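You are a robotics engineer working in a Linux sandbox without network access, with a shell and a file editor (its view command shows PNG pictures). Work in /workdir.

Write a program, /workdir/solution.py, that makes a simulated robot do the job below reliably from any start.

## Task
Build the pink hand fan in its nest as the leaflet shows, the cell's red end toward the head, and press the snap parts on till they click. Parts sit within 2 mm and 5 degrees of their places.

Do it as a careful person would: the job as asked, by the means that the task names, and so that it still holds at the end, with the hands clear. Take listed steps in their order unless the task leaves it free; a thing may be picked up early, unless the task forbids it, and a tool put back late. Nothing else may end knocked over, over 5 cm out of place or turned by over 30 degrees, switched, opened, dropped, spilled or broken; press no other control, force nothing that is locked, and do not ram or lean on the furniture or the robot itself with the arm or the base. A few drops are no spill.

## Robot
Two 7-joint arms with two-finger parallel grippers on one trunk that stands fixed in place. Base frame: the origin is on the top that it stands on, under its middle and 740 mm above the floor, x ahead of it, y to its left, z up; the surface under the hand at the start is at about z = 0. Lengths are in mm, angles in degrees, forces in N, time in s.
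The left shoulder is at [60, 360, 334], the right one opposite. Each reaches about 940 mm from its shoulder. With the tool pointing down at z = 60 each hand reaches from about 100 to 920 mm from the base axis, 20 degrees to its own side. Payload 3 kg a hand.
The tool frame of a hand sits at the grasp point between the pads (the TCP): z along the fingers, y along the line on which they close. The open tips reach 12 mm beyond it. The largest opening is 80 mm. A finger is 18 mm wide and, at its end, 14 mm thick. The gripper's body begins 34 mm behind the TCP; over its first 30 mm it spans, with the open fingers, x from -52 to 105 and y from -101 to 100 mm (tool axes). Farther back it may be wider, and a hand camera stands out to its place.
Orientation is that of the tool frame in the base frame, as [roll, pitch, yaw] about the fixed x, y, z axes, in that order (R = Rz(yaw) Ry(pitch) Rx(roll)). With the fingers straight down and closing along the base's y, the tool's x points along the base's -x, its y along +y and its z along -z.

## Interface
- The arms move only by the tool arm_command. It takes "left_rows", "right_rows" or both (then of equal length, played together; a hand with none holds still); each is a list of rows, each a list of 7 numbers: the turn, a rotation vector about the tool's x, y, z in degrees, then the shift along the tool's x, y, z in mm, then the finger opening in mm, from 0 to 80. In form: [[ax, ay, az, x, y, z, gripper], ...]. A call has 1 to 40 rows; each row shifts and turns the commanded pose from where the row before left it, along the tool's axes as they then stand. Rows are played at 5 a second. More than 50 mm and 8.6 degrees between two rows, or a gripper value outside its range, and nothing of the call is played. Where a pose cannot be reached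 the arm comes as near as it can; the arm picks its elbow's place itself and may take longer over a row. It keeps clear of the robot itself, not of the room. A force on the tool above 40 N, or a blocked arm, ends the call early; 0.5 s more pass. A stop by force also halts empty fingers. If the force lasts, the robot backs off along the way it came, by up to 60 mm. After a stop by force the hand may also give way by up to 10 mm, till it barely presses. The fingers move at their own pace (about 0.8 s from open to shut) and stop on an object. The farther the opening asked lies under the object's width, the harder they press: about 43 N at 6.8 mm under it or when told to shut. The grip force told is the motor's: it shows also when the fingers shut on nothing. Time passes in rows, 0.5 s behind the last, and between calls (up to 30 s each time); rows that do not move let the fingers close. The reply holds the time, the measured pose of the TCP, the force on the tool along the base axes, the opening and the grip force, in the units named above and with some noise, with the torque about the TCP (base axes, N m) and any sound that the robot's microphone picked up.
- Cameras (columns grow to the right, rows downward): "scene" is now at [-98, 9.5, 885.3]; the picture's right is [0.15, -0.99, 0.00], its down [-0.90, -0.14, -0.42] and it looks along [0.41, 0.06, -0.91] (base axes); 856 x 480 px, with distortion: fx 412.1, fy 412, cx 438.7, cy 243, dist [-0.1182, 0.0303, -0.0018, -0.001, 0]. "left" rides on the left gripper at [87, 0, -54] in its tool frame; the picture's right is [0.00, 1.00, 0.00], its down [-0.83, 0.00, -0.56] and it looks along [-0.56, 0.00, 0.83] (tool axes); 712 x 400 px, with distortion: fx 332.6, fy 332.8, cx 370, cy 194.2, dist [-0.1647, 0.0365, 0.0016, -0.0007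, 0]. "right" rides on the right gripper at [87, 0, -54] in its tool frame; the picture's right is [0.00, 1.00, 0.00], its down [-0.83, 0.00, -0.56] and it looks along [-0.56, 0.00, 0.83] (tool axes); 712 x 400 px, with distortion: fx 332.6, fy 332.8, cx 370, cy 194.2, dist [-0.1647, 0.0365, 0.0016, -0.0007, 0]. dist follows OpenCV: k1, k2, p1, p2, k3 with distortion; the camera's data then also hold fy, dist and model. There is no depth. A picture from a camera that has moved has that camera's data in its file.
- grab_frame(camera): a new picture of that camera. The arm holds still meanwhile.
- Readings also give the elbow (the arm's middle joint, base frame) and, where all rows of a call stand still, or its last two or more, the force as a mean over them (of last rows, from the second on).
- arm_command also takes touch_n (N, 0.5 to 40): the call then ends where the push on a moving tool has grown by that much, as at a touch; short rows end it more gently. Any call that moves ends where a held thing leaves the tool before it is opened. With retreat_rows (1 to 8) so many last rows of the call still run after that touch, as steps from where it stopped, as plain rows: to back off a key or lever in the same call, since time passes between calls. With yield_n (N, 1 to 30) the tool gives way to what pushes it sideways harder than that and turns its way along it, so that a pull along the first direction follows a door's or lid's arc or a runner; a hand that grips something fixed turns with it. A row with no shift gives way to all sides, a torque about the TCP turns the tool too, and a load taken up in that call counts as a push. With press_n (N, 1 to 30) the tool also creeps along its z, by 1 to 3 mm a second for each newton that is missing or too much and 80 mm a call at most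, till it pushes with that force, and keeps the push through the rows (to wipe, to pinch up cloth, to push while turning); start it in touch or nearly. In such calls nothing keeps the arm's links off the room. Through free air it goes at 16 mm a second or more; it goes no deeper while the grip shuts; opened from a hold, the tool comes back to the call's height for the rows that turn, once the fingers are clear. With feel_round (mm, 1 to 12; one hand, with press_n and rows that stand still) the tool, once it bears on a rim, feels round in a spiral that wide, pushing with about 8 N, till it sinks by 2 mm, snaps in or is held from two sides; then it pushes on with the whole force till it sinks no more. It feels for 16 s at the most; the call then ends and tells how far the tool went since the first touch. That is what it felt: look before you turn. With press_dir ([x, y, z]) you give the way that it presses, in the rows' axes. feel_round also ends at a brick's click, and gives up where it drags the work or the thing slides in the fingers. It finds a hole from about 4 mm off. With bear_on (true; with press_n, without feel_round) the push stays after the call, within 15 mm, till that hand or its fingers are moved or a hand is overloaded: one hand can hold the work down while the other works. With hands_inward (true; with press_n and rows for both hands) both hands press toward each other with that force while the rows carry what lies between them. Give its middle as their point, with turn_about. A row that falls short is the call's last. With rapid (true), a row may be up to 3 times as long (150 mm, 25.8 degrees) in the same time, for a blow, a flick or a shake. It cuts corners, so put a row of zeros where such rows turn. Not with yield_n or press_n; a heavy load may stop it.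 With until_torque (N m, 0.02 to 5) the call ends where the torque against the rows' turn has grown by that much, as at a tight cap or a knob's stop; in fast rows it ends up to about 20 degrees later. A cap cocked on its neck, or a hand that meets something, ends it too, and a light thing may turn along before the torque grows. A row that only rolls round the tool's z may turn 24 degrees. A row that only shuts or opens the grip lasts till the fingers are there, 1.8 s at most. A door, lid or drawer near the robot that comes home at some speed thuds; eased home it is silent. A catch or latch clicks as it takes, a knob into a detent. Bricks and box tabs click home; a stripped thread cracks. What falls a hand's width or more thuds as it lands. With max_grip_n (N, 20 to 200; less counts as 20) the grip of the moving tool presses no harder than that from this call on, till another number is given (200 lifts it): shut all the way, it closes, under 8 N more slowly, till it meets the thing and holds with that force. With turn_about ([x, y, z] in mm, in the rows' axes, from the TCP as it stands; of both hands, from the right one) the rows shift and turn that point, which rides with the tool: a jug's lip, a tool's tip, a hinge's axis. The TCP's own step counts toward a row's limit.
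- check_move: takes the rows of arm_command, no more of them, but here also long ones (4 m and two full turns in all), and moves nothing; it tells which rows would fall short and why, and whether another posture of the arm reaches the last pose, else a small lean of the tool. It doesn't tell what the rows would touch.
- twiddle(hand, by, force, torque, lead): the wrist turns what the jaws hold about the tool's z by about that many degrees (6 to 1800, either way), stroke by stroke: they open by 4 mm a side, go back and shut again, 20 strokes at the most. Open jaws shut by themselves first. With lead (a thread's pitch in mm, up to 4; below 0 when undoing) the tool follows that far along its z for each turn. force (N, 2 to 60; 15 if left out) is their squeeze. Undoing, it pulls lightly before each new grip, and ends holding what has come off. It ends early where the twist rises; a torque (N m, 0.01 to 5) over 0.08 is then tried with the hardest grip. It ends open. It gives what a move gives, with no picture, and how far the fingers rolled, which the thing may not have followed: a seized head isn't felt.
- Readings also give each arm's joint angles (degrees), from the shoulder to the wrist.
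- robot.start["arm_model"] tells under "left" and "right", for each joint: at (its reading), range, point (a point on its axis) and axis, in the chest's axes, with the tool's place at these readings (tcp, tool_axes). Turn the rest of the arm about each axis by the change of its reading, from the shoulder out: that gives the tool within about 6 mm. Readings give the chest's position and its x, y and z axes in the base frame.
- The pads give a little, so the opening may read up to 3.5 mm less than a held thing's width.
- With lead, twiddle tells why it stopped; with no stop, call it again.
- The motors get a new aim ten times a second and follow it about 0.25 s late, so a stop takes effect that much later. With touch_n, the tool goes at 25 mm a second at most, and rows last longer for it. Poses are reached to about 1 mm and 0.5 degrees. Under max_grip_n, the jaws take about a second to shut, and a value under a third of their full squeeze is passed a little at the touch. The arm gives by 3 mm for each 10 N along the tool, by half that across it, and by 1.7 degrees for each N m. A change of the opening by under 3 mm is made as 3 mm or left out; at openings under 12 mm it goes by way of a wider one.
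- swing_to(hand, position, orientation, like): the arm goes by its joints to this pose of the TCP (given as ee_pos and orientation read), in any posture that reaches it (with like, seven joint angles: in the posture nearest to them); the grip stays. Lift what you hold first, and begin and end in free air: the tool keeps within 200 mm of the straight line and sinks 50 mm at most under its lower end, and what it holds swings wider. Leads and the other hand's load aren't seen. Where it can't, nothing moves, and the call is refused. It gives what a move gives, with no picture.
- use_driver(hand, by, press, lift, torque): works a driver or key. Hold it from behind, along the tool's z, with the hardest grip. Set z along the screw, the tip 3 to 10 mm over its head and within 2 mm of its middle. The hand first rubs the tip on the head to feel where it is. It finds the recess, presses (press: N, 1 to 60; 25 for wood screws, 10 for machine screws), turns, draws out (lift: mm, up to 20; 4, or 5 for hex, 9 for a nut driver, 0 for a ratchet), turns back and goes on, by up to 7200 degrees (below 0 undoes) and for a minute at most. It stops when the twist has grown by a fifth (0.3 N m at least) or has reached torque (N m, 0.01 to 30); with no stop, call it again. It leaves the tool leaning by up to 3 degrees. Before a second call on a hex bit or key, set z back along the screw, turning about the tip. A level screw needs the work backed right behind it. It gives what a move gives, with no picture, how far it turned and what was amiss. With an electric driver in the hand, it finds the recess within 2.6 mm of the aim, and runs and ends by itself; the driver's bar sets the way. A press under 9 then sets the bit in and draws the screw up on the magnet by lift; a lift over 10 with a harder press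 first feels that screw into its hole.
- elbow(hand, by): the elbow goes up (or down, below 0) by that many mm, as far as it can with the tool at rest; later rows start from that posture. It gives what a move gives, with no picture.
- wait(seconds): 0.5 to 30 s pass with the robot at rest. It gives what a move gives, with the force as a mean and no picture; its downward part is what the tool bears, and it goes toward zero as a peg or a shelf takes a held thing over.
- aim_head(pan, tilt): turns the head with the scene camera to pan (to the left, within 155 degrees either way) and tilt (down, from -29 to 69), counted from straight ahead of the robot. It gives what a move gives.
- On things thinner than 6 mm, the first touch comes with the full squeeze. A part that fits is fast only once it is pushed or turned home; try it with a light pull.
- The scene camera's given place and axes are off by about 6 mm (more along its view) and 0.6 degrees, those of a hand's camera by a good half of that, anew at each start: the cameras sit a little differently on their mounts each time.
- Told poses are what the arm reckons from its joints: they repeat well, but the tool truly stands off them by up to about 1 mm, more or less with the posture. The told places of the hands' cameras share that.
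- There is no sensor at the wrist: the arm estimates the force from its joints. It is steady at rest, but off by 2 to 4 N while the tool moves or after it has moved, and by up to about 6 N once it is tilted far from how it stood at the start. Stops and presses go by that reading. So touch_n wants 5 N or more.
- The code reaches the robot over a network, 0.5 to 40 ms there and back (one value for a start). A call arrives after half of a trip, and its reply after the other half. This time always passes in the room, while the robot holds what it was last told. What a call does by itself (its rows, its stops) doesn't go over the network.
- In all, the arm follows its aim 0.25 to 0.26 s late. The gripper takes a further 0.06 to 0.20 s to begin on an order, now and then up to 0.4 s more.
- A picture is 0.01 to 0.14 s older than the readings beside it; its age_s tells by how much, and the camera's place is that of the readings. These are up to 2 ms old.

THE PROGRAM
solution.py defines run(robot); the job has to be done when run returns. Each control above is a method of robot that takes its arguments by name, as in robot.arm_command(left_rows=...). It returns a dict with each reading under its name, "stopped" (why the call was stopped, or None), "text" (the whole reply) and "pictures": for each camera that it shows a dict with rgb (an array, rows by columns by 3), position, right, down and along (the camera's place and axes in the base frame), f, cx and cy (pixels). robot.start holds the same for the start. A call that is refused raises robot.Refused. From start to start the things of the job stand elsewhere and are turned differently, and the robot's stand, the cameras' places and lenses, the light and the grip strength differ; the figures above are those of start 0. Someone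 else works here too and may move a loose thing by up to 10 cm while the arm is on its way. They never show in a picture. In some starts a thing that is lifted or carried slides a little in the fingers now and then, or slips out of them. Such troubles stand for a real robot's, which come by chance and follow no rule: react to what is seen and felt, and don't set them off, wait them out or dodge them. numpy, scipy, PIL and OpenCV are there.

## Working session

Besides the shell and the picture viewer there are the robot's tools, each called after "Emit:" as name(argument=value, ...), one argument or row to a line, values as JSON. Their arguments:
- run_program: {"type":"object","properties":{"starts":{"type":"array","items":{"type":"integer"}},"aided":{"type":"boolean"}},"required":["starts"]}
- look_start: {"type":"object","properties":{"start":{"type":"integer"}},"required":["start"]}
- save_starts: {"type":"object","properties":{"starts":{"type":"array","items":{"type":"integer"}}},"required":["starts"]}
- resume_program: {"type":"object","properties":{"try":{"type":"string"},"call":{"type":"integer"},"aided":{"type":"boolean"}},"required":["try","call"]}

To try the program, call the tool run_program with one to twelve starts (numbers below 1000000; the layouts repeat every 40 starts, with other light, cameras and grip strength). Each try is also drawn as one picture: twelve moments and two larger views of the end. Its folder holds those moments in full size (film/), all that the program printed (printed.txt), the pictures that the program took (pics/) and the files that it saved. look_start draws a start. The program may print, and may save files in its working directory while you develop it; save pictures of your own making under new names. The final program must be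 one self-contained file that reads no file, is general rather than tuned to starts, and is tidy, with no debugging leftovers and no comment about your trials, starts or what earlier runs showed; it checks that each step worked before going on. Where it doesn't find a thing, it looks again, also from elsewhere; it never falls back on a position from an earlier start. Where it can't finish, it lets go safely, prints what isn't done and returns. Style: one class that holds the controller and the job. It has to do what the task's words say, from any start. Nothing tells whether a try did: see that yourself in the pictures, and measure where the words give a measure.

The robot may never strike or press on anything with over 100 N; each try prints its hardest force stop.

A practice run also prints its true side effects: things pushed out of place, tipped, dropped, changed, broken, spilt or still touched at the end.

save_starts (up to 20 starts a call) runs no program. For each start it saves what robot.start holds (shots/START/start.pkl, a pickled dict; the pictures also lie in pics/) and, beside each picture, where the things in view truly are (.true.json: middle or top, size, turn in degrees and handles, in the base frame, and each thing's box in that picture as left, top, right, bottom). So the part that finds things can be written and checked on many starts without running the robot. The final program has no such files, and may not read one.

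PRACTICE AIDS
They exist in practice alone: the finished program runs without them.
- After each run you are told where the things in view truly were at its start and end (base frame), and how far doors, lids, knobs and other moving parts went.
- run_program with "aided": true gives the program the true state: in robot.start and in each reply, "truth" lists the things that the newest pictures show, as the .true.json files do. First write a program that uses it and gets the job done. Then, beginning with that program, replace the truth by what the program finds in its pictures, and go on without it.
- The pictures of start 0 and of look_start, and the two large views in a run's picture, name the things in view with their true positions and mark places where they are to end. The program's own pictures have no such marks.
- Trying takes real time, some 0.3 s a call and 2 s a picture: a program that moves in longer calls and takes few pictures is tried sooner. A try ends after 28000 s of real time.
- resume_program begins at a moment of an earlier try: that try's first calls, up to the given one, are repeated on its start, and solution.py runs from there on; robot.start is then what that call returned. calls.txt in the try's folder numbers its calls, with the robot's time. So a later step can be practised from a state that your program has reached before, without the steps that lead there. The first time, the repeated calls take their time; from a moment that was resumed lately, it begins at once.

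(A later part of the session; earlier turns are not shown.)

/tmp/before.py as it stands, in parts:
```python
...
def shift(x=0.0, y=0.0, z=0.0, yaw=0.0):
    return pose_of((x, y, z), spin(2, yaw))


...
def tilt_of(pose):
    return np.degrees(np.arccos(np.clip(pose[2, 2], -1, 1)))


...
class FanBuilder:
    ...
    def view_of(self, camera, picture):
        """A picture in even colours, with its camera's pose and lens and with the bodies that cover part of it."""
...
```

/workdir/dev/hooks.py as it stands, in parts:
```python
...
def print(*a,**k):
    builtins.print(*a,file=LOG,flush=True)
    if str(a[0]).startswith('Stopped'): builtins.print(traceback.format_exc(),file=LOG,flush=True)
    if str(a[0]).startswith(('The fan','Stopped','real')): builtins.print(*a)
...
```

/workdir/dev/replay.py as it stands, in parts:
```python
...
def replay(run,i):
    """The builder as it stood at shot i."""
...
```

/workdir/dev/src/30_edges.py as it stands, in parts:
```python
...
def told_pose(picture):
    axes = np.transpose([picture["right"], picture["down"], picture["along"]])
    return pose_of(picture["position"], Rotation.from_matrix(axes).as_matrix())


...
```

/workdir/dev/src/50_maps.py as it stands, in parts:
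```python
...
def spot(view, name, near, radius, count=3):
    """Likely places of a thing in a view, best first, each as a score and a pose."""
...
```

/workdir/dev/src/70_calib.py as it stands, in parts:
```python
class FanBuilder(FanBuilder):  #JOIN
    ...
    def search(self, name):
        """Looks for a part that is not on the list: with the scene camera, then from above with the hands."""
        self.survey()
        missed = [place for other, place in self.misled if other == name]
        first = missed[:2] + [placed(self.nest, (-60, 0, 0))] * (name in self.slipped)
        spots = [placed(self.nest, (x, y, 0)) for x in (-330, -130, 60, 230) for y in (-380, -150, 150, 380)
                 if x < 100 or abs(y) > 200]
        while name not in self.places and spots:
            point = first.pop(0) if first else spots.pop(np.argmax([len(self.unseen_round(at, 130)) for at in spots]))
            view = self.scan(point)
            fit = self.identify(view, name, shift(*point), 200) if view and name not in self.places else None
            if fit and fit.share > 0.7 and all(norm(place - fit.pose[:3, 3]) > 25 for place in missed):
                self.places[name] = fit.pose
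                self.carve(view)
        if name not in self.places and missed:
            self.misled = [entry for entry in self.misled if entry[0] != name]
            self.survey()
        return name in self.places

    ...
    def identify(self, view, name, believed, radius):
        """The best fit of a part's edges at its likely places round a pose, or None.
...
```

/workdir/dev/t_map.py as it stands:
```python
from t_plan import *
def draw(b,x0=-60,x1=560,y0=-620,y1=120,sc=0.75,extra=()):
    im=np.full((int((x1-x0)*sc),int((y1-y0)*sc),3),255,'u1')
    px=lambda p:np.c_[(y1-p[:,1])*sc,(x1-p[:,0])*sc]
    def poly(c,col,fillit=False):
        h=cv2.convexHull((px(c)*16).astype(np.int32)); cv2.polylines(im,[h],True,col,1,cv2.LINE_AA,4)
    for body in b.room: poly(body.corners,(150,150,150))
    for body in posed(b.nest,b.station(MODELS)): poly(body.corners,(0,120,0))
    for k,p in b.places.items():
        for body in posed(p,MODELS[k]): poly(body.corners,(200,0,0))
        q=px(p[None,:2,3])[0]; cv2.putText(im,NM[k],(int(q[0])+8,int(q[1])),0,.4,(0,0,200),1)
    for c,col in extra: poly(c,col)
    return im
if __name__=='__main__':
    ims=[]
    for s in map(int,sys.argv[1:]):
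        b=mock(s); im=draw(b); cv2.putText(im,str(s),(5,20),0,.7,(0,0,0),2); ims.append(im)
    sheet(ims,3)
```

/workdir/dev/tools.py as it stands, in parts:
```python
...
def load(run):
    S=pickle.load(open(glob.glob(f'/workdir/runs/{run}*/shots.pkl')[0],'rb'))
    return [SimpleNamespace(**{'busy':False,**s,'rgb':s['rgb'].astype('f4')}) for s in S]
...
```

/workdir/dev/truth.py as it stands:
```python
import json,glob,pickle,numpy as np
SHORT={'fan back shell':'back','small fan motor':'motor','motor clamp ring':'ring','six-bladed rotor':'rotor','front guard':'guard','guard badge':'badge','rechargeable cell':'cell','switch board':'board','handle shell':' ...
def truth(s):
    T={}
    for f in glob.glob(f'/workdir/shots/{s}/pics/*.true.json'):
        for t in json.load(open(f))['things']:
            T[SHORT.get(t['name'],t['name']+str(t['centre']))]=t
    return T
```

```bash
cd /workdir; sed -n 1321,1657p solution.py
```

```text
        return name in self.places and (steady or fit.share > 0.7)

    # ------------------------------------------------------------ taking and setting down

    def seat_plan(self, side, name, in_hand):
        """The easiest way for an arm to hold a part over its seat: cost, posture and the part's yaw there."""
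        bodies, in_tool, options = self.obstacles(name), np.r_[HAND_BALLS, finger_balls(PARTS[name].main.width)], []
        for yaw in PARTS[name].turns:
            goal = self.nest @ self.fan @ PARTS[name].seat @ shift(yaw=yaw) @ inv(in_hand)
            posture, cost = self.posture_for(side, [shift(z=HOVER) @ goal, goal], bodies, in_tool)
            options.append((cost + 0.3 * abs(wrapped(yaw_of(goal @ DOWN) - yaw_of(self.nest))), posture, yaw))
        return min(options, key=lambda option: option[0])

    def plain_grips(self, name):
        """Grips square to a part, from which it can go straight to its seat."""
        main = PARTS[name].main
        for yaw in main.yaws:
            tool = self.places[name] @ main_grip(name, yaw)
            if clearance(placed(tool, HAND_BALLS[:, :3]), HAND_BALLS[:, 3], COLUMNS).min() > 2:
                yield grip_at(tool, main.width, 0, plain=True)

    def leaning_grips(self, name):
        """Grips for a part in a tight spot. A steep one, or one with little between the pads, only draws it out."""
        pose, part, asides = self.places[name], PARTS[name], np.arange(0, 9.1, 0.5)
        heading = bearing(outward(pose[:3, 3])) if part.round else yaw_of(pose)
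        for way, pitch, roll in product(part.spare, (0, 12, -12, 22, -22, 28, -28, 33, -33, 42, 48), (0, 10, -10)):
            sines = np.abs(np.sin(np.radians([pitch, roll])))
            tips, top = placed(pose, [(way.x, 0, way.tips), (way.x, 0, way.top)])
            tips[2] += sines @ (8, way.width / 2 + 20)
            for yaw, skew in product(way.yaws, (0, 10, -10) if abs(pitch) > 25 else (0,)):
                tool = shift(*tips, heading + yaw + skew) @ DOWN @ turn(1, pitch) @ turn(0, roll) @ shift(z=-TIP)
                back = -np.sign(pitch) * unit(tool[:3, 0] * (1, 1, 0))
                centres = placed(tool, HAND_BALLS[:, :3]) + asides[:, None, None] * back
                allowed = asides[clearance(centres, HAND_BALLS[:, 3], COLUMNS).min(1) > 0.8]
                if not len(allowed):
                    continue
                tool = shift(*allowed[0] * back) @ tool
                depth = TIP - placed(inv(tool), top)[2] - sines[1] * way.width / 2
                odd = (3 * tilt_of(inv(pose) @ tool @ DOWN) + 2 * abs(roll) + 3 * abs(skew) + abs(way.x - part.main.x)
                       + 10 * allowed[0] + 30 * max(0, 4.5 - depth) + 80 * (way.width != part.main.width))
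                draws = pitch and pose[2, 3] < 2 and (depth < 2.5 or allowed[0] > 5 or pitch > 40)
                if depth > (0.5 if draws else 2.5):
                    yield grip_at(tool, way.width, odd, drawn=shift(*20 * back + (0, 0, 0.5)) @ tool if draws else None)

    def sweeps(self, name):
        """Ways for one finger of the wide-open hand to sweep a small round part away from an arm's base."""
        pose, way, away = self.places[name], PARTS[name].spare[0], outward(self.places[name][:3, 3])
        if not PARTS[name].round or way.tips > 2 or pose[2, 3] > 2 or norm(away) > 140:
            return
        for yaw, pitch, hand, height in product(range(0, 360, 5), (-33, -28, 42, 48), (1, -1), (4, 5, 6)):
            sweep = hand * (36.5 - way.width / 2)
            along = np.sign(pitch) * 9 - (height - 0.7) / np.sin(np.radians(pitch))
            tool = shift(*pose[:2, 3], height, bearing(away) + yaw) @ DOWN @ turn(1, pitch) @ shift(along, sweep, -TIP)
            gain = hand * tool[:3, 1] @ unit(away)
            if gain > 0.3 and clearance(placed(tool, HAND_BALLS[:, :3]), HAND_BALLS[:, 3], COLUMNS).min() > 0.8:
                yield grip_at(tool, way.width, 160 + 20 * height - 100 * gain, sweep=sweep, openings=[79])

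    def righting_grips(self, name):
        """Grips for a toppled part. The hand leans one way to take it and the other way to set it down.

        Where there is no room for that, it moves the part as it lies.
        """
        pose, body, tilt = self.places[name], MODELS[name][0].corners, tilt_of(self.places[name])
        along = pose[:3, 0] * max(0, np.ptp(body[:, 0]) / 2 - 20)
        floor = pose[2, 3] - grounded(pose, MODELS[name])[2, 3]
        headings = yaw_of(pose) + np.array(PARTS[name].main.yaws) if tilt > 170 else [bearing(pose[:3, 2])]
        pitches = (-48, -42, -33, -22, -12, 0, 12, 22, 33, 42, 48, 57)
        least = 88 if along.any() or (tilt > 170 and np.ptp(body[:, 0]) > 30) else min(80, tilt - 35)
        for heading, flip, first, last in product(headings, (0, 180), pitches, pitches):
            frame, turned = shift(yaw=heading), last - first if flip else first - last
            if turned and not least < turned < 91:
                continue
            middle = placed(pose, body.mean(0)) + along * np.sign(along @ (frame[:3, 0] + (0, 0, 1)))
            tips = floor + max(1.3, 0.5 + 8 * np.sin(np.radians(abs(first))))
            depth = min(5, (middle[2] - tips) / np.cos(np.radians(first)))
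            tool = shift(*middle, heading + flip) @ DOWN @ turn(1, first) @ shift(z=depth - TIP)
            rest = grounded(DOWN @ turn(1, last) @ inv(tool) @ pose, MODELS[name])
            hand = np.r_[HAND_BALLS + (0, 0, 0, 3), finger_balls(0)]
            fall = max(0, (hand[:, 3] - placed(rest @ inv(pose) @ tool, hand[:, :3])[:, 2]).max())
            if depth > -0.5 and fall < 5:
                rest = shift(*-placed(rest, body.mean(0))[:2], fall) @ rest
                odd = 2 * (90 - turned) + 10 * fall - 10 * depth + (250 + abs(first)) * (not turned) + 50
                yield grip_at(tool, np.ptp(placed(inv(frame) @ pose, body)[:, 1]), odd, rest=rest)

    def clear_grips(self, name, grips):
        """Those of some grips that keep clear of other things, each with the fingers' opening, easiest first."""
        point, clear = self.places[name][None, :3, 3], []
        others = [body for body in self.obstacles(name) if clearance(point, 300.0, [body])[0] < 0]
        itself = posed(self.places[name], MODELS[name])
        for grip, opening in ((grip, opening) for grip in grips for opening in grip.openings):
            hand = np.concatenate([HAND_BALLS, *map(finger_balls, {opening, min(opening, grip.width + 15)})])
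            poses = [grip.tool, grip.tool @ shift(z=-20)] + [grip.drawn] * (grip.drawn is not None)
            path = np.array([placed(pose, hand[:, :3]) for pose in poses])
            gap = np.minimum(self.gaps(path, hand[:, 3], others), path[..., 2] - hand[:, 3] + 10 * (hand[:, 2] > -20))
            gap = (gap - 2 * (hand[:, 2] < -20)).min()
            if gap > 1 and clearance(path[0, :len(HAND_BALLS)], HAND_BALLS[:, 3], itself).min() > 0:
                hover = grip.tool @ shift(z=-HOVER)
                blind = self.is_hidden(placed(grip.tool, (0, -grip.sweep, 0)), hover)
                cost = grip.odd + 10 * max(0, 8 - gap) + 2 * (grip.openings[0] - opening) + 100 * blind
                clear.append(SimpleNamespace(**vars(grip), opening=opening, hover=hover, hand=hand, blind=blind,
                                             cost=cost))
        return sorted(clear, key=lambda grip: grip.cost)

    def is_barred(self, side, tool):
        """Whether a grip like this one has failed before."""
        return any(side == other and norm(tool - bad) < 6 and tilt_of(inv(bad) @ tool) < 4
                   and abs(yaw_of(inv(bad) @ tool)) < 10 for other, bad in self.barred)

    def choose_grip(self, name, for_seat, leaning=True):
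        """The best clear and reachable way to take a part, or None."""
        pose, part, onward, options = self.places[name], PARTS[name], {}, []
        upright = tilt_of(pose) < 3 and pose[2, 3] < 2
        kinds = [self.plain_grips(name), chain(self.leaning_grips(name), self.sweeps(name)) if leaning else ()]
        for grips in [self.righting_grips(name)] if is_toppled(pose) else kinds:
            for grip in self.clear_grips(name, grips):
                least = min(onward.values(), default=0) if grip.plain else 400
                if options and grip.cost + least * for_seat > min(option.cost for option in options):
                    break
                for side in (side for side in self.nest_for if not self.is_barred(side, grip.tool)):
                    posture, effort = self.posture_for(side, [grip.hover, grip.tool], self.obstacles(), grip.hand)
                    if posture is None:
                        continue
                    option = SimpleNamespace(**vars(grip), side=side, posture=posture)
                    option.part = shift(*grip.sweep * grip.tool[:3, 1]) @ pose
                    if part.round and name not in TURNS and not is_toppled(pose):
                        option.part = option.part @ shift(yaw=yaw_of(inv(pose) @ grip.tool @ DOWN))
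                    direct = for_seat and upright and grip.plain and not grip.blind
                    way = side, direct, part.round or (inv(grip.tool) @ pose)[0, 0] > 0
                    if way not in onward:
                        in_hand = inv(grip.tool) @ option.part
                        onward[way] = min(400, self.seat_plan(side, name, in_hand)[0]) if direct else 400
                    stretch = max(0, norm((grip.tool[:3, 3] - SHOULDER[side])[:2]) - 620)
                    option.direct = onward[way] < 400
                    option.cost += effort + 0.5 * stretch + onward[way] * for_seat
                    options.append(option)
            if options and min(option.cost for option in options) < 250 + 400 * for_seat:
                break
        return min(options, key=lambda option: option.cost, default=None)

    def hover_over(self, name, for_seat):
        """Finds a part, measures it from close by and returns the grip over which a hand then stands, or None."""
        view, sure, blocked = None, False, 0
        for _ in range(14):
            if name not in self.places and not self.search(name):
                return None
            grip = self.choose_grip(name, for_seat)
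            there = grip is not None and view is not None and self.stands_over(grip)
            if grip is None or (not sure and (there or grip.blind)):
                blocked += grip is None
                if blocked > 3:
                    return None
                unseen = self.unseen_round(self.places[name][:3, 3], 190)
                if grip is None and blocked > 1 and len(unseen):
                    self.scan(unseen[norm(unseen - np.median(unseen, 0), axis=1).argmin()])
                view = self.look_down_on(self.places[name][:3, 3], (200, 280))
            else:
                self.set_fingers(grip.side, grip.opening)
                if there and self.can_glide(grip.side, grip.tool):
                    grip.view = view
                    return grip
                if there or not (self.take_turn(grip.side) and self.travel(grip.side, grip.posture)):
                    self.barred.append((grip.side, grip.tool))
                    continue
                if grip.blind:
                    continue
                view = self.snap(grip.side)
            sure = view is not None and self.examine(view, name)
        return None

    def stands_over(self, grip):
        way = inv(self.tool(grip.side)) @ grip.hover
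        return (norm(way[:3, 3]) < 15 and norm(turn_vector(way)) < 20
                and np.abs(self.joints(grip.side) - grip.posture).max() < 30)

    def note_loose(self):
        """Enters the part that leaves the hand as lying below it."""
        name, pose = self.held.name, self.tool(self.held.side) @ self.held.pose
        self.places[name] = grounded(pose, MODELS[name]) if is_toppled(pose) else shift(*pose[:2, 3], 0, yaw_of(pose))
        self.held = None

    def note_slip(self):
        self.slipped.add(self.held.name)
        self.note_loose()

    def holds(self):
        """Whether a part is in a hand. If the fingers have left its width, it hangs lower, by a thinner place."""
        if self.held:
            width = self.state[self.held.side + "_grip_width"]
            if width < 0.8:
                self.note_slip()
            elif self.held.firm and abs(width - self.held.width + 1) > 4:
                self.held.firm, self.held.pose = False, shift(z=8) @ self.held.pose
        return self.held is not None

    def reach(self, grip):
        """Feels its way down to a grip and tells whether the hand got there."""
        if all(self.glide(grip.side, grip.tool @ shift(z=-rise), 5, touch_n=8) for rise in (32, 6)):
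            self.glide(grip.side, grip.tool, 2, touch_n=8)
        return norm(self.tool(grip.side)[:3, 3] - grip.tool[:3, 3]) < 3

    def pinch(self, name, grip):
        """Shuts the fingers on a part and tells whether it is between them."""
        self.set_fingers(grip.side, 0)
        in_hand = inv(self.tool(grip.side)) @ grip.part
        in_hand[1, 3] -= placed(in_hand, placed(inv(grip.part) @ grip.tool, (0, 0, TIP)))[1]
        self.held = SimpleNamespace(side=grip.side, name=name, pose=in_hand, width=grip.width, rest=grip.rest,
                                    firm=True)
        if self.holds() and not self.held.firm:
            self.note_slip()
        return self.holds()

    def take(self, name, grip):
        """Grips and lifts a part, or only shifts it where the grip is meant for that. Tells whether it is held."""
        side = grip.side
        if not (self.reach(grip) and (grip.sweep or self.pinch(name, grip))):
            self.set_fingers(side, grip.opening)
            self.barred.append((side, grip.tool))
        elif grip.sweep:
            openings = np.arange(grip.width + 4, grip.opening, 4.0)[::-1]
            self.call("arm_command", **{side + "_rows": [[0] * 6 + [opening] for opening in openings.tolist()]})
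            self.set_fingers(side, grip.width + 15)
            self.places[name] = grip.part
        elif grip.drawn is not None:
            self.glide(side, grip.drawn, 3, touch_n=8)
            self.note_loose()
            self.set_fingers(side, grip.opening)
        else:
            del self.places[name]
            if grip.direct:
                self.measure_grip(grip, self.snap(side))
        for goal in (self.tool(side) @ shift(z=-30), grip.hover):
            self.glide(side, goal, 10)
        return self.holds()

    def measure_grip(self, grip, view):
        """Measures how a part sits in the fingers, from the views of it before and after they shut."""
        held, tool = self.held, self.tool(grip.side)
        before, after, stood = inv(grip.view.pose) @ tool, inv(view.pose) @ tool, inv(tool) @ grip.part

        def poses_for(numbers):
            x, y, z, yaw, y_before, yaw_before = numbers
            return [before @ shift(x, y_before, z, yaw_before) @ stood, after @ shift(x, y, z, yaw) @ held.pose]

        turning = 0.6 if held.name in TURNS else 0.01
        numbers, share, _ = fit_edges([grip.view, view], MODELS[held.name], poses_for,
                                      [1.5, 0.3, 0.08, turning, 0.5, turning], (8, 5, 3, 2.5))
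        if share > 0.55:
            held.pose = shift(*numbers[:4]) @ held.pose
        held.view, held.gripped = view, held.pose

    def follow_slide(self, view):
        """Finds how the held part has slid between the pads since it was gripped; False if that can't be told."""
        held, camera = self.held, inv(self.mount[self.held.side])
        model, best, scores = posed(camera @ held.gripped, MODELS[held.name]), np.zeros(3), []
        for reach, step in ((0, 1), ((9, 12, 0), 0.6), ((1.5, 1.5, 6), 0.75), ((0.5, 0.5, 1), 0.25)):
            tries = best + list(product(*(np.arange(-far, far + 0.01, step) for far in np.broadcast_to(reach, 3))))
            slides = [shift(x, 0, z + TIP - 4) @ turn(1, pitch) @ shift(z=4 - TIP) for x, z, pitch in tries]
            merit = follow(held.view, view, model, camera @ slides @ inv(camera)) - np.abs(tries) @ (0.04, 0.004, 0.01)
            best, slide = tries[merit.argmax()], slides[merit.argmax()]
            scores.append(merit.max())
        slid = scores[-1] > scores[0] + 0.07
        held.pose = slide @ held.gripped if slid else held.gripped
        return scores[-1] > 0.3 and not (slid and (abs(best[0]) > 4 or abs(best[2]) > 3))

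    def lower(self, side, goal, overshoot, shy=np.eye(4)):
        """Lowers the hand toward a pose and a little beyond until it touches; returns how far above the pose it is."""
        self.glide(side, shy @ shift(z=35) @ goal)
        for pose, step in ((shy @ shift(z=21), 4), (shift(z=17), 2), (shift(z=11), 3), (shift(z=-overshoot), 1.5)):
            if not self.glide(side, pose @ goal, step, touch_n=7):
                break
        return self.tool(side)[2, 3] - goal[2, 3]

    def let_go(self, side, slack=9):
        """Opens the fingers a little and draws the hand up."""
        self.set_fingers(side, self.state[side + "_grip_width"] + slack)
        self.held = None
        self.glide(side, shift(z=HOVER) @ self.tool(side), 12)

    def is_handy(self, name, places):
        """Whether, with the loose things at these places, a part is easy to fit, or to turn over if it lies toppled."""
        now = self.built, self.places
        self.built, self.places = list(PARTS)[:list(PARTS).index(name)], places
        grip = self.choose_grip(name, True, leaning=False)
        self.built, self.places = now
        return grip is not None and grip.cost < (450 if grip.direct else 650 * is_toppled(places[name]))

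    def free_spots(self):
        """Postures and tool poses that stand the held part on the mat, first those from which it is handy."""
        side, name, main = self.held.side, self.held.name, PARTS[self.held.name].main
        bodies, in_tool = self.obstacles() + COLUMNS, self.tool_balls(side)
        spots = placed(self.nest, [(x, y, 0) for x in range(-300, 100, 25) for y in range(-500, 401, 25)])
        elsewhere = norm((spots - self.tool(side)[:3, 3])[:, :2], axis=1) > 75
        spots = spots[elsewhere & (self.gaps(spots + (0, 0, 5), 35.0, bodies) > 0)]
        awkward = {arm: 2 * np.maximum(np.abs(norm((spots - SHOULDER[arm])[:, :2], axis=1) - 480) - 140, 0)
                   for arm in SIDES}
        onward = [awkward[arm] + min(400, self.seat_plan(arm, name, inv(main_grip(name, yaw)))[0])
                  for arm in self.nest_for for yaw in main.yaws[:2]]
        cramped = np.maximum(240 - cdist(spots[:, :2], [(0, 0), *(SHOULDER[arm][:2] for arm in SIDES)]).min(1), 0)
        cost = 0.2 * norm(spots - self.tool(side)[:3, 3], axis=1) + np.min(onward, 0) + awkward[side] / 2 + 2 * cramped
        hand = np.r_[HAND_BALLS + (0, 0, 0, 8), finger_balls(main.width + 16) + (0, 0, 0, 14)]
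        ground = balls(range(-180, 71, 10), range(-60, 61, 10), (3,), 10)
        stand = self.held.rest @ inv(self.held.pose)
        lying = self.held.rest if is_toppled(self.held.rest) else np.eye(4)
        hands = [main_grip(name, 0), stand]
        around = np.concatenate([ground[clearance(ground[:, :3], 7.0, MODELS[name]) < 0],
                                 *(np.c_[placed(tool, hand[:, :3]), hand[:, 3]] for tool in hands)])
        order, unhandy = np.argsort(cost), []
        for first in range(0, len(order), 8):
            options = []
            for i, yaw in product(order[first:first + 8], yaw_of(self.nest) + np.arange(0, 360, 45)):
                pose = shift(*spots[i], yaw) @ shift(-main.x)
                if self.gaps(placed(pose, around[:, :3]), around[:, 3], bodies).min() > 0:
                    goal = pose @ stand
                    posture, effort = self.posture_for(side, [shift(z=HOVER) @ goal, goal], bodies, in_tool)
                    options += [(cost[i] + effort, pose @ lying, posture, goal)] * (posture is not None)
            for _, pose, posture, goal in sorted(options, key=lambda option: option[0])[:5]:
                if len(unhandy) < 40 and self.is_handy(name, {**self.places, name: pose}):
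                    yield posture, goal
                else:
                    unhandy.append((posture, goal))
        yield from unhandy

    def put_aside(self):
        """Stands the held part on a free spot of the mat; False if it is lost on the way."""
        side, name = self.held.side, self.held.name
        for posture, goal in islice(self.free_spots(), 12):
            arrived = self.travel(side, posture)
            if not self.holds():
                return False
            if arrived and self.can_glide(side, goal):
                self.lower(side, goal, 8)
                kept = self.holds()
                if kept:
                    self.note_loose()
                self.let_go(side, 14)
                return kept
        raise RuntimeError(f"there is no room to set the {name} down")
```

```bash
cd /workdir; sed -n 638,790p solution.py; sed -n 1022,1100p solution.py; cat dev/lib.py | head -40
```

```text
# ---------------------------------------------------------------- maps of the table

CELL = 2.0                              # side of a map cell
MAP_CORNER = np.array([-160.0, -800.0])
MAP_SHAPE = (500, 940)                  # cells along x and along y
CLUTTER = 70.0                          # how tall anything is taken to be that is neither bare mat nor a known thing
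# Colours under light in which the nest's plate is 200, 200, 200.
PALETTE = {"mat": [(30, 92, 94), (18, 55, 56)], "green": [(36, 85, 48)], "pink": [(205, 155, 183), (140, 96, 118)],
           "yellow": [(220, 190, 60)], "gold": [(225, 188, 110)], "brass": [(135, 120, 90)],
           "white": [(205, 208, 218)], "grey": [(118, 124, 136)], "black": [(52, 60, 65), (24, 27, 29)],
           "blue": [(55, 95, 190)], "red": [(200, 55, 55)]}


def map_cells(points):
    cells = np.clip(((points[..., :2] - MAP_CORNER) / CELL).round().astype(int), 0, np.array(MAP_SHAPE) - 1)
    return cells[..., 0], cells[..., 1]


def map_points(height):
    cells = np.indices(MAP_SHAPE).transpose(1, 2, 0)
    return np.dstack([MAP_CORNER + CELL * cells, np.full(MAP_SHAPE, height)])


def footprints():
    """The map cells at the arms' bases."""
    return np.min([norm((map_points(0) - SHOULDER[side])[..., :2], axis=-1) for side in SIDES], 0) < 115


def fill(canvas, corners, value):
    """Paints the convex hull of some corners, given as columns and rows."""
    hull = cv2.convexHull((np.asarray(corners) * 16).round().astype(np.int32))
    cv2.fillConvexPoly(canvas, hull, value, cv2.LINE_8, 4)


def top_view(view, points):
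    """The colours that a view shows at some points, and which of them it sees."""
    free = np.ones(view.rgb.shape[:2], np.uint8)
    for body in view.covers:
        fill(free, project(view, body.corners), 0)
    points = placed(inv(view.pose), points)
    seen = in_sight(view, points, 1)
    pixels = project(view, np.where(seen[..., None], points, (0, 0, 1))).astype(np.float32)
    return cv2.remap(view.rgb, pixels, None, cv2.INTER_LINEAR), seen & (cv2.remap(free, pixels, None, 0) > 0)


def is_mat(colours):
    red, green, blue = np.moveaxis(colours, -1, 0)
    return (red < 0.68 * green) & (blue > 0.66 * green) & (blue < 1.2 * green)


def colour_shares(colours):
    """For each colour of the palette, how well each pixel goes with it."""
    def features(rgb):
        red, green, blue = np.moveaxis(np.log(np.asarray(rgb, np.float32) + 10), -1, 0)
        return np.stack([red - green, blue - green, 0.35 * green], -1)

    pixels = features(colours)
    likes = [sum(np.exp(-((pixels - shade) ** 2).sum(-1) / 0.03) for shade in features(shades)) + 1e-12
             for shades in PALETTE.values()]
    return dict(zip(PALETTE, likes / np.sum(likes, 0)))


def stencils(look, pose, camera, half):
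    """Masks, by colour, of a thing as a camera sees it against the table, and a mask of its surroundings."""
    labels, names = np.zeros((4 * half + 2, 4 * half + 2), np.uint8), [None]
    for colours, corners in look:
        points = placed(pose, corners)
        points = camera + (points - camera) * ((camera[2] - pose[2, 3]) / (camera[2] - points[:, 2:]))
        names += [colours] * (colours not in names)
        fill(labels, (points - pose[:3, 3])[:, 1::-1] * 2 / CELL + 2 * half + 0.5, names.index(colours))
    away = cv2.distanceTransform((labels == 0).astype(np.uint8), cv2.DIST_L2, 3) * CELL / 2
    masks = [(name, labels == i) for i, name in enumerate(names) if name] + [(None, (away > 3) & (away < 10))]
    return [(name, cv2.resize(mask.astype(np.float32), None, fx=0.5, fy=0.5, interpolation=cv2.INTER_AREA))
            for name, mask in masks if mask.any()]


def square(near, half):
    """The points of a map that reaches so many cells to each side of a point."""
    offsets = CELL * (np.indices((2 * half + 1,) * 2).transpose(1, 2, 0) - half)
    return near + np.dstack([offsets, 0 * offsets[..., 0]])


def peaks(scores, yaws, points, count, apart):
    """The best scores and poses, some way apart, in maps of scores at some points, one map for each yaw."""
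    best, found = np.max(scores, 0), []
    for _ in range(count):
        row, column = np.unravel_index(best.argmax(), best.shape)
        yaw = yaws[np.argmax([score[row, column] for score in scores])]
        found.append((best[row, column], shift(*points[row, column], yaw)))
        cv2.circle(best, (int(column), int(row)), int(apart / CELL), 0, -1)
    return found


def match(view, look, near, radius, yaws, count=1):
    """The best scores and poses for a thing's colours within a square round a point; none in a grazing view."""
    reach = max(norm(corners[:, :2], axis=1).max() + 1.5 * corners[:, 2].max() for _, corners in look)
    half, span = int((1.15 * reach + 12) / CELL), int(radius / CELL)
    colours, seen = top_view(view, square(near, span + half))
    shares = colour_shares(colours)
    maps = {name: sum(shares[colour] for colour in name.split()) for name, _ in look if name}
    main = next(iter(maps))
    other = (0.4 if {"grey", "black"} & set(main.split()) else 0.85) * (1 - maps[main])
    maps[None] = np.maximum(shares["mat"] + 0.7 * shares["green"], other)
    maps = {name: np.where(seen, values, 0.25).astype(np.float32) for name, values in maps.items()}
    scores = []
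    for yaw in yaws:
        masks = stencils(look, shift(*near, yaw), view.pose[:3, 3], half)
        if len(masks) < 2:
            return []
        agree = [cv2.matchTemplate(maps[name], mask / mask.sum(), cv2.TM_CCORR) for name, mask in masks]
        weights = [mask.sum() ** 0.3 for _, mask in masks[:-1]]
        scores.append(np.exp(np.average(np.log(np.maximum(agree[:-1], 0.02)), 0, weights)) * agree[-1])
    return peaks(scores, yaws, square(near, span), count, max(20, 0.6 * reach))


def spot_nest(view, near, radius):
    """Likely poses of the nest in a view, by the pattern of its pale plate and dark blocks."""
    def detail(picture):
        return np.clip(cv2.GaussianBlur(picture, None, 1) - cv2.GaussianBlur(picture, None, 4), -25, 25)

    half, span, yaws, scores = 105, int(radius / CELL), range(0, 360, 3), []
    colours, seen = top_view(view, square(near, span + half) + (0, 0, PLATE))
    picture = detail(colours[..., 0]) * seen
    for yaw in yaws:
        pattern = np.full((2 * half + 1,) * 2, 30, np.float32)
        for i, body in enumerate(posed(shift(yaw=yaw), NEST)):
            fill(pattern, body.corners[:, 1::-1] / CELL + half, 50 if i else 200)
        scores.append(cv2.matchTemplate(picture, detail(pattern), cv2.TM_CCORR))
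    return [pose for _, pose in peaks(scores, yaws, square(near, span), 4, 30)]


def spot(view, name, near, radius, count=3):
    """Likely places of a thing in a view, best first, each as a score and a pose."""
    period, step = TURNS.get(name, (1, 1))
    found = []
    for _, pose in match(view, LOOKS[name], np.asarray(near, float), radius, np.arange(0, period, step), count):
        yaws = yaw_of(pose) + (step * np.arange(-2, 3) / 3 if period > 1 else np.zeros(1))
        found += match(view, LOOKS[name], pose[:3, 3], 16, yaws)
    return sorted(found, key=lambda item: -item[0])


def silhouette(camera, bodies, margin):
    """The map cells that some bodies hide from a camera's place, with a margin round them."""
    hidden = np.zeros(MAP_SHAPE, np.uint8)
    for body in bodies:
        shadow = camera + (body.corners - camera) * (camera[2] / np.maximum(camera[2] - body.corners[:, 2:], 20))
        fill(hidden, (np.r_[shadow, body.corners][:, :2] - MAP_CORNER)[:, ::-1] / CELL, 1)
    return cv2.dilate(hidden, cv2.getStructuringElement(cv2.MORPH_ELLIPSE, (2 * int(margin / CELL) + 1,) * 2)) > 0


# ---------------------------------------------------------------- the controller and the job
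        return True

    # ------------------------------------------------------------ pictures

    def snap(self, camera):
        """Takes a picture and returns it as a view."""
        if camera in SIDES:
            self.call("wait", seconds=0.5)
        return self.view_of(camera, self.call("grab_frame", camera=camera)["pictures"][camera])

    def view_of(self, camera, picture):
        """A picture in even colours, with its camera's pose and lens and with the bodies that cover part of it."""
        rgb = (picture["rgb"] * self.gains[camera]).astype(np.float32)
        mat = rgb[::4, ::4][is_mat(rgb[::4, ::4])]
        if len(mat) > 500:
            rgb *= np.float32(PALETTE["mat"][0][1] / np.median(mat[:, 1]))
        carrier = self.tool(camera) if camera in SIDES else told_pose(picture)
        view = SimpleNamespace(camera=camera, pose=carrier @ self.mount[camera], rgb=rgb,
                               focal=np.array([picture["f"], picture["fy"]]), dist=picture["dist"],
                               centre=np.array([picture["cx"], picture["cy"]]), covers=[])
        if camera in SIDES:
            view.covers = posed(inv(self.mount[camera]), finger_bodies(self.state[camera + "_grip_width"]))
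        return view

    def is_hidden(self, point, tool):
        """Whether something in the room stands between a point and the camera of a hand at this pose."""
        return clearance(np.linspace(placed(tool, EYE), point, 30), 3.0, self.room).min() < 0

    def view_from(self, side, point, distance, yaws):
        """Aims a hand's camera at a point from the easiest of some directions and returns its view, or None."""
        bodies, in_tool, options = self.obstacles(), self.tool_balls(side), []
        for yaw in yaws:
            tool = shift(*point, yaw) @ DOWN @ shift(*-(EYE + distance * GAZE))
            posture, cost = self.posture_for(side, [tool], bodies, in_tool)
            options.append((posture, cost - 30 * (yaw == yaws[0]) + 500 * self.is_hidden(point, tool)))
        for posture, _ in sorted(options, key=lambda option: option[1])[:3]:
            if posture is not None and self.take_turn(side) and self.travel(side, posture):
                return self.snap(side)
        return None

    def look_down_on(self, point, distances):
        """A view of a point from well above, with whichever hand gets there, or None."""
        sides = sorted(self.nest_for, key=lambda side: abs(norm((point - SHOULDER[side])[:2]) - 450))
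        ways = product((point, point + 80 * unit(outward(point))), distances, sides)
        return next(filter(None, (self.view_from(side, aim, far, range(0, 360, 45)) for aim, far, side in ways)), None)

    def find_nest(self, view, near, radius):
        """The pose of the nest in a view, or None. Its plate sets the camera's white balance."""
        fit = max((fit_pose([view], self.station(MODELS), pose, [5, 5, 5, 0.1, 0.1, 3], (8, 5, 3, 2.5))
                   for pose in spot_nest(view, near, radius)), key=lambda fit: fit.count)
        if fit.share < 0.5 or fit.count < 100:
            return None
        spots = np.array([[(x, y, PLATE) for x in range(-170, 50, 6) for y in (-60, -52, -44, -36, 36, 60)]])
        colours, seen = top_view(view, placed(fit.pose, spots))
        plate = np.median(colours[seen], 0)
        self.gains[view.camera] = self.gains[view.camera] * plate[1] / plate
        return fit.pose

    def find_room(self, view):
        """Places the leaflet, the next station's leaflet, and a wall at the mat's far edge and at its left one."""
        yaws = yaw_of(self.nest) + np.arange(-9, 10, 3)
        self.leaflet = match(view, LOOKS["leaflet"], placed(self.nest, (140, 0, 0)), 100, yaws)[0][1]
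        colours, seen = top_view(view, map_points(0))
        mat = cv2.erode((is_mat(colours) & seen).astype(np.uint8), np.ones((9, 9))) > 0
        far, left = placed(inv(self.nest), map_points(0)[mat]).max(0)[:2] + 7
        walls = [prism(oblong(far, 2000, -2000, 2000), 0, 1500), prism(oblong(-2000, 2000, left, 2000), 0, 1500)]
        leaflets = posed(self.leaflet, [solid(tent(5))]) + posed(self.nest @ shift(100, -900), [solid(tent(25))])
        self.room = ROBOT_BODY + posed(self.nest, walls) + leaflets

    def get_bearings(self):
        """Finds the nest and the room with the scene camera, which looks round if it must."""
        view = first = self.view_of("scene", self.robot.start["pictures"]["scene"])
        for pan in (0, 25, -25, 50, None):
            pose = self.find_nest(view, (380, 150, 0), 420)
            if pose is not None:
                break
            if pan is None:
                raise RuntimeError("the nest was not found")
            for side in SIDES:
import glob,pickle,json,sys,time
for _f in sorted(glob.glob('/workdir/dev/src/*.py')): exec(compile(open(_f).read(),_f,'exec'))
exec(open('/workdir/dev/tools.py').read())
from truth import *
```

```bash
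cd /workdir; grep -a -A48 "===== clamp ring" runs/042_start1018/log.txt | cut -c1-160 | tail -36; cat dev/t_ex.py; cat dev/replay.py; grep -n '"clamp ring"' solution.py | cut -c1-220
```

```text
 fit clamp ring [-20.86  46.41  30.03] 1 tilt 41 0.22 27
 unsure clamp ring False
 search clamp ring
survey 140 guard(315,310) rotor(499,-386) badge(423,-278) shell(155,-122) rest(289,-236) button(409,-392) cell(323,-446) board(313,-358)
 fit clamp ring [ 28.16 -58.16  -0.12] 4 tilt 50 0.31 36
 fit clamp ring [-21.43  45.79  25.11] 11 tilt 52 0.22 26
 fit clamp ring [-41.09  27.51   4.1 ] -2 tilt 46 0.39 47
  route right [ 103. -564.  128.] 3 0 0.3
 fit clamp ring [ -99.59 -432.21    0.  ] 0 tilt 0 0.26 31
 fit clamp ring [ -69.4  -636.37   -0.  ] 0 tilt 0 0.11 13
 search -> True
 grip clamp ring ('right', 632, 'aside', 49, -15, 42, 'drawn', '', '', [-22, 8, 6, 165, -1, 49, 1]) 5.5
 fit clamp ring [ 194.53 -398.63    5.46] 0 tilt 3 0.84 101
 grip clamp ring ('right', 611, 'aside', 49, -16, 42, '', '', '', [-24, 7, 7, 165, -1, 50, 1]) 1.9
 take True 165 31.6 36.3
 handy? clamp ring [ 438. -195.] -135 ('right', 41, np.True_)
 lower 6.3 [[0.1, 0.0, -0.0], [-0.0, -0.4, -0.2], [0.2, 0.1, 14.3]] [ 0.9 -2.2  0.8] 171
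 aside clamp ring True [ 438.36 -195.32 -135.16]
 grip clamp ring ('right', 64, 'direct', 49, 25, 0, '', '', '', [23, 13, 0, 153, 0, 14, -1]) 1.1
 fit clamp ring [ 439.3 -195.2    0. ] 0 tilt 0 0.75 90
 fit clamp ring [ 439.29 -195.19    0.  ] -135 tilt 0 0.75 90
 grip clamp ring ('right', 13, 'direct', 49, 25, 0, '', '', '', [23, 13, 1, 153, 0, 14, -1]) 0.6
 gripped [ 0.04 -0.22 -0.06  0.  ] ('TRUE', [0.5, -0.3, 8.9], 0, -61)
 take True 186 32.9 34.8
 slide True [-0.  0.  0.] [0.81 0.81 0.81 0.81] ('TRUE', [0.6, 0.3, 8.9], 1, -61)
 fan [ 0.2  -0.33  0.48 -0.03] [-0.26  0.13 -0.01]
 lower 0.9 [[0.2, 0.3, -0.4], [-0.2, 0.0, 0.2], [0.5, 0.3, 3.9]] [-0.8 -0.5  4.2] 194
 press True 0.9/3 0.8/7 0.8/10 0.7/13 0.7/16 0.7/19 0.6/21 -0.3/23 -0.3/3 [-0.01  0.02]
 insert True ([414.0, -71.0, 24.0], [19.0, 29.0], -151.0, 0)
===== rotor 205 338.1
 grip rotor ('right', 12, 'direct', 40, -37, 0, '', '', '', [-3, 14, 0, 148, 0, 17, 33]) 0.3
 fit rotor [ 499.38 -385.94    0.01] 2 tilt 0 0.82 165
 grip rotor ('right', 12, 'direct', 40, -38, 0, '', '', '', [-4, 14, 0, 148, 0, 17, 35]) 0.3
 gripped [ 0.06 -0.18 -0.09 -0.12] ('TRUE', [0.6, 0.2, 13.5], 0, -80)
 take True 219 24.3 36.0
 slide True [ 0.  0. -0.] [0.76 0.76 0.76 0.76] ('TRUE', [0.3, -0.5, 13.2], 0, -80)
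"""examine on recorded hover shots: old vs new"""
from t_fit import *
import multiprocessing as mp
def one(run):
    out=[]
    for _,i,name,v in shots(sys.argv[1],[run]):
        if name not in v.places: continue
        b=FanBuilder.__new__(FanBuilder); b.nest=v.nest; b.fan=v.fan; b.built=v.built; b.places={name:v.places[name]}; b.misled=[]; b.carve=lambda v:0; b.room=[]; b.slipped={name} if 'slip' in sys.argv else set()
        fits=[]; f0=b.fit_part
        def fp(*a): f=f0(*a); fits.append(f); return f
        b.fit_part=fp; t0=time.time(); ok=b.examine(v,name); t=v.truth[name]; F=[(round(float(f.share),2),int(f.count)) for f in fits]
        if name in b.places:
            p=b.places[name]; mid=np.concatenate([x.corners for x in MODELS[name]]); c=placed(p,(mid.max(0)+mid.min(0))/2)
            e=c-t['centre']; bad=norm(e[:2])>3.5 or abs(e[2])>2.5
            out.append((bad or not ok,f"{run} {i} {name} z {t['centre'][2]} tilt {t['tilt']} {round(tilt_of(p))} err {e.round(1)} sure {ok} {F}",time.time()-t0))
        else: out.append((True,f"{run} {i} {name} NOT FOUND {t['centre']} believed {v.places[name][:3,3].round()} {F}",time.time()-t0))
    return out
runs=sorted(r.split('/')[-2] for k in sys.argv[2:] for r in glob.glob(f'/workdir/runs/{k}*/shots.pkl'))
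R=sum(mp.Pool(2).map(one,runs),[])
for bad,l,_ in R:
    if bad: print(l)
print(len(R),'shots',np.mean([r[2] for r in R]))
from t_map import *
def replay(run,i):
    """The builder as it stood at shot i."""
    S=load(run); s=int(run.split('start')[1])%40; d=pickle.load(open(f'/workdir/shots/{s}/start.pkl','rb')); b=FanBuilder(SimpleNamespace(start=d))
    i%=len(S); v=S[i]
    for side in SIDES: b.state[side+'_joint angles']=PARKED; b.nest_for[side]=v.nest
    if hasattr(v,'flat'):
        b.room=v.room; b.leaflet=v.leaflet; b.nest_for=v.nest_for; b.flat=np.unpackbits(v.flat)[:np.prod(MAP_SHAPE)].reshape(MAP_SHAPE)>0; b.nest=v.nest; b.places=dict(v.places); b.built=list(v.built); b.fan=v.fan
        unknown=cv2.morphologyEx((~b.flat).astype(np.uint8),cv2.MORPH_OPEN,np.ones((5,5))); b.clutter=CELL*cv2.distanceTransform(1-unknown,cv2.DIST_L2,5)
        return b,S
    for k,u in enumerate(S[:i+1]):
        if u.tag=='nest' or u.held: continue
        w=S[min(k+1,i)]; b.nest=w.nest; b.places=dict(w.places); b.built=list(w.built); b.fan=w.fan
        if u.camera=='scene': b.find_room(u); b.flat=footprints()
        b.carve(u)
    b.places=dict(v.places); b.built=list(v.built); b.fan=v.fan
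    return b,S
def around(b,p,r=200,sc=1.5):
    im=draw(b,p[0]-r,p[0]+r,p[1]-r,p[1]+r,sc); g=np.indices(im.shape[:2]).transpose(1,2,0)/sc
    row,col=map_cells(np.dstack([p[0]+r-g[...,0],p[1]+r-g[...,1]])); im[b.clutter[row,col]==0]//=2; return im
def why(b,name,n=8):
    G=list(b.plain_grips(name))+list(b.leaning_grips(name)); print(len(G),'grips')
    for g in sorted(G,key=lambda g:g.odd)[:n]:
        hand=np.r_[HAND_BALLS,finger_balls(g.width+9)]; P=placed(g.tool,hand[:,:3]); gap=b.gaps(P,hand[:,3],b.obstacles(name)); t=P[:,2]-hand[:,3]+10*(hand[:,2]>-20)
        print(round(g.odd),g.width,g.tool[:3,3],g.tool[:3,2],round(gap.min(),1),hand[gap.argmin()],round(t.min(),1),[round(min(999,b.posture_for(side,[g.tool@shift(z=-HOVER),g.tool],b.obstacles(),hand)[1])) for side in SIDES])
456:    "clamp ring": [prism(circle(16.7), 0, 10, "black", "top crease"), dot(circle(7.75), 10)],
499:    "clamp ring": topples([prism(circle(16.9), 0, 10, "black")], (1, 90), mark=dot(circle(13.3), 0)),
521:    "clamp ring": [patch("black", circle(17), 0, 10), patch("mat black", circle(9), 9, 10)],
594:    "clamp ring": part((0, 9), 0.52, hold(34, 1.5, 10, yaws=ANY), hold(34, 0.5, 10, yaws=ANY),
1183:        wanted = ["back shell", "front guard", "rotor", "badge", "handle shell", "cell rest", "clamp ring", "motor",
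```

```bash
cd /workdir/dev; cat > t_false.py <<'E'
from replay import *
b,S=replay('042_start1018',0)
k=[i for i,v in enumerate(S) if v.camera=='scene'][2]; b,S=replay('042_start1018',k+1)
print(k,b.built,list(b.places))
for n in ('050','055','154','160','165','170','175','180'):
    f=f'/workdir/runs/045_start2018/pics/{n}_right'; c=json.load(open(f+'.json')); c['rgb']=cv2.imread(f+'.png')[...,::-1]
    pose=told_pose(c); b.tool=lambda side:pose@inv(b.mount['right']); b.state['right_grip_width']=49
    ref=[v for v in S if v.camera=='right'][-1]
    v=b.view_of('right',c)
    aim=pose[:3,3]-pose[:3,2]*pose[2,3]/pose[2,2]
    print(n,'aim',aim.round(),[(round(float(s),2),p[:2,3].round().tolist()) for s,p in spot(v,'clamp ring',aim,260)])
    fit=b.identify(v,'clamp ring',shift(*aim),200)
    if fit: print('   identify',fit.pose[:3,3].round(),round(tilt_of(fit.pose)),round(fit.share,2),fit.count)
E
python t_false.py
```

```text
24 ['back shell', 'motor'] ['front guard', 'rotor', 'badge', 'handle shell', 'cell rest', 'push button', 'cell', 'switch board']
050 aim [ 320. -439.    0.] [(0.84, [198.0, -399.0]), (0.82, [198.0, -399.0]), (0.43, [430.0, -553.0])]
   identify [ 198. -399.   -0.] 0 0.69 83
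055 aim [ 324. -442.    0.] [(0.55, [198.0, -398.0]), (0.45, [426.0, -550.0]), (0.38, [326.0, -524.0])]
   identify [ 198. -398.   -0.] 0 0.51 61
154 aim [ 103. -527.    0.] [(0.44, [159.0, -335.0]), (0.39, [161.0, -321.0]), (0.38, [153.0, -411.0])]
   identify [ 160. -333.    5.] 27 0.51 38
160 aim [ -93. -431.    0.] [(0.43, [87.0, -481.0]), (0.43, [85.0, -481.0]), (0.37, [17.0, -477.0])]
   identify [  70. -481.   14.] 28 0.53 39
165 aim [-115. -497.    0.] [(0.31, [-77.0, -477.0]), (0.3, [-77.0, -481.0]), (0.3, [-77.0, -501.0])]
   identify [ -87. -483.   -1.] 53 0.89 55
170 aim [ -85. -489.    0.] [(0.41, [81.0, -535.0]), (0.4, [19.0, -527.0]), (0.39, [79.0, -441.0])]
   identify [  83. -535.    5.] 28 0.49 36
175 aim [-122. -497.    0.] [(0.3, [-78.0, -475.0]), (0.3, [-80.0, -483.0]), (0.3, [-78.0, -521.0])]
   identify [ -95. -534.   11.] 52 0.84 53
180 aim [ -88. -483.   -0.] [(0.44, [108.0, -541.0]), (0.42, [28.0, -527.0]), (0.39, [108.0, -419.0])]
   identify [ 111. -541.    5.] 28 0.58 43
```

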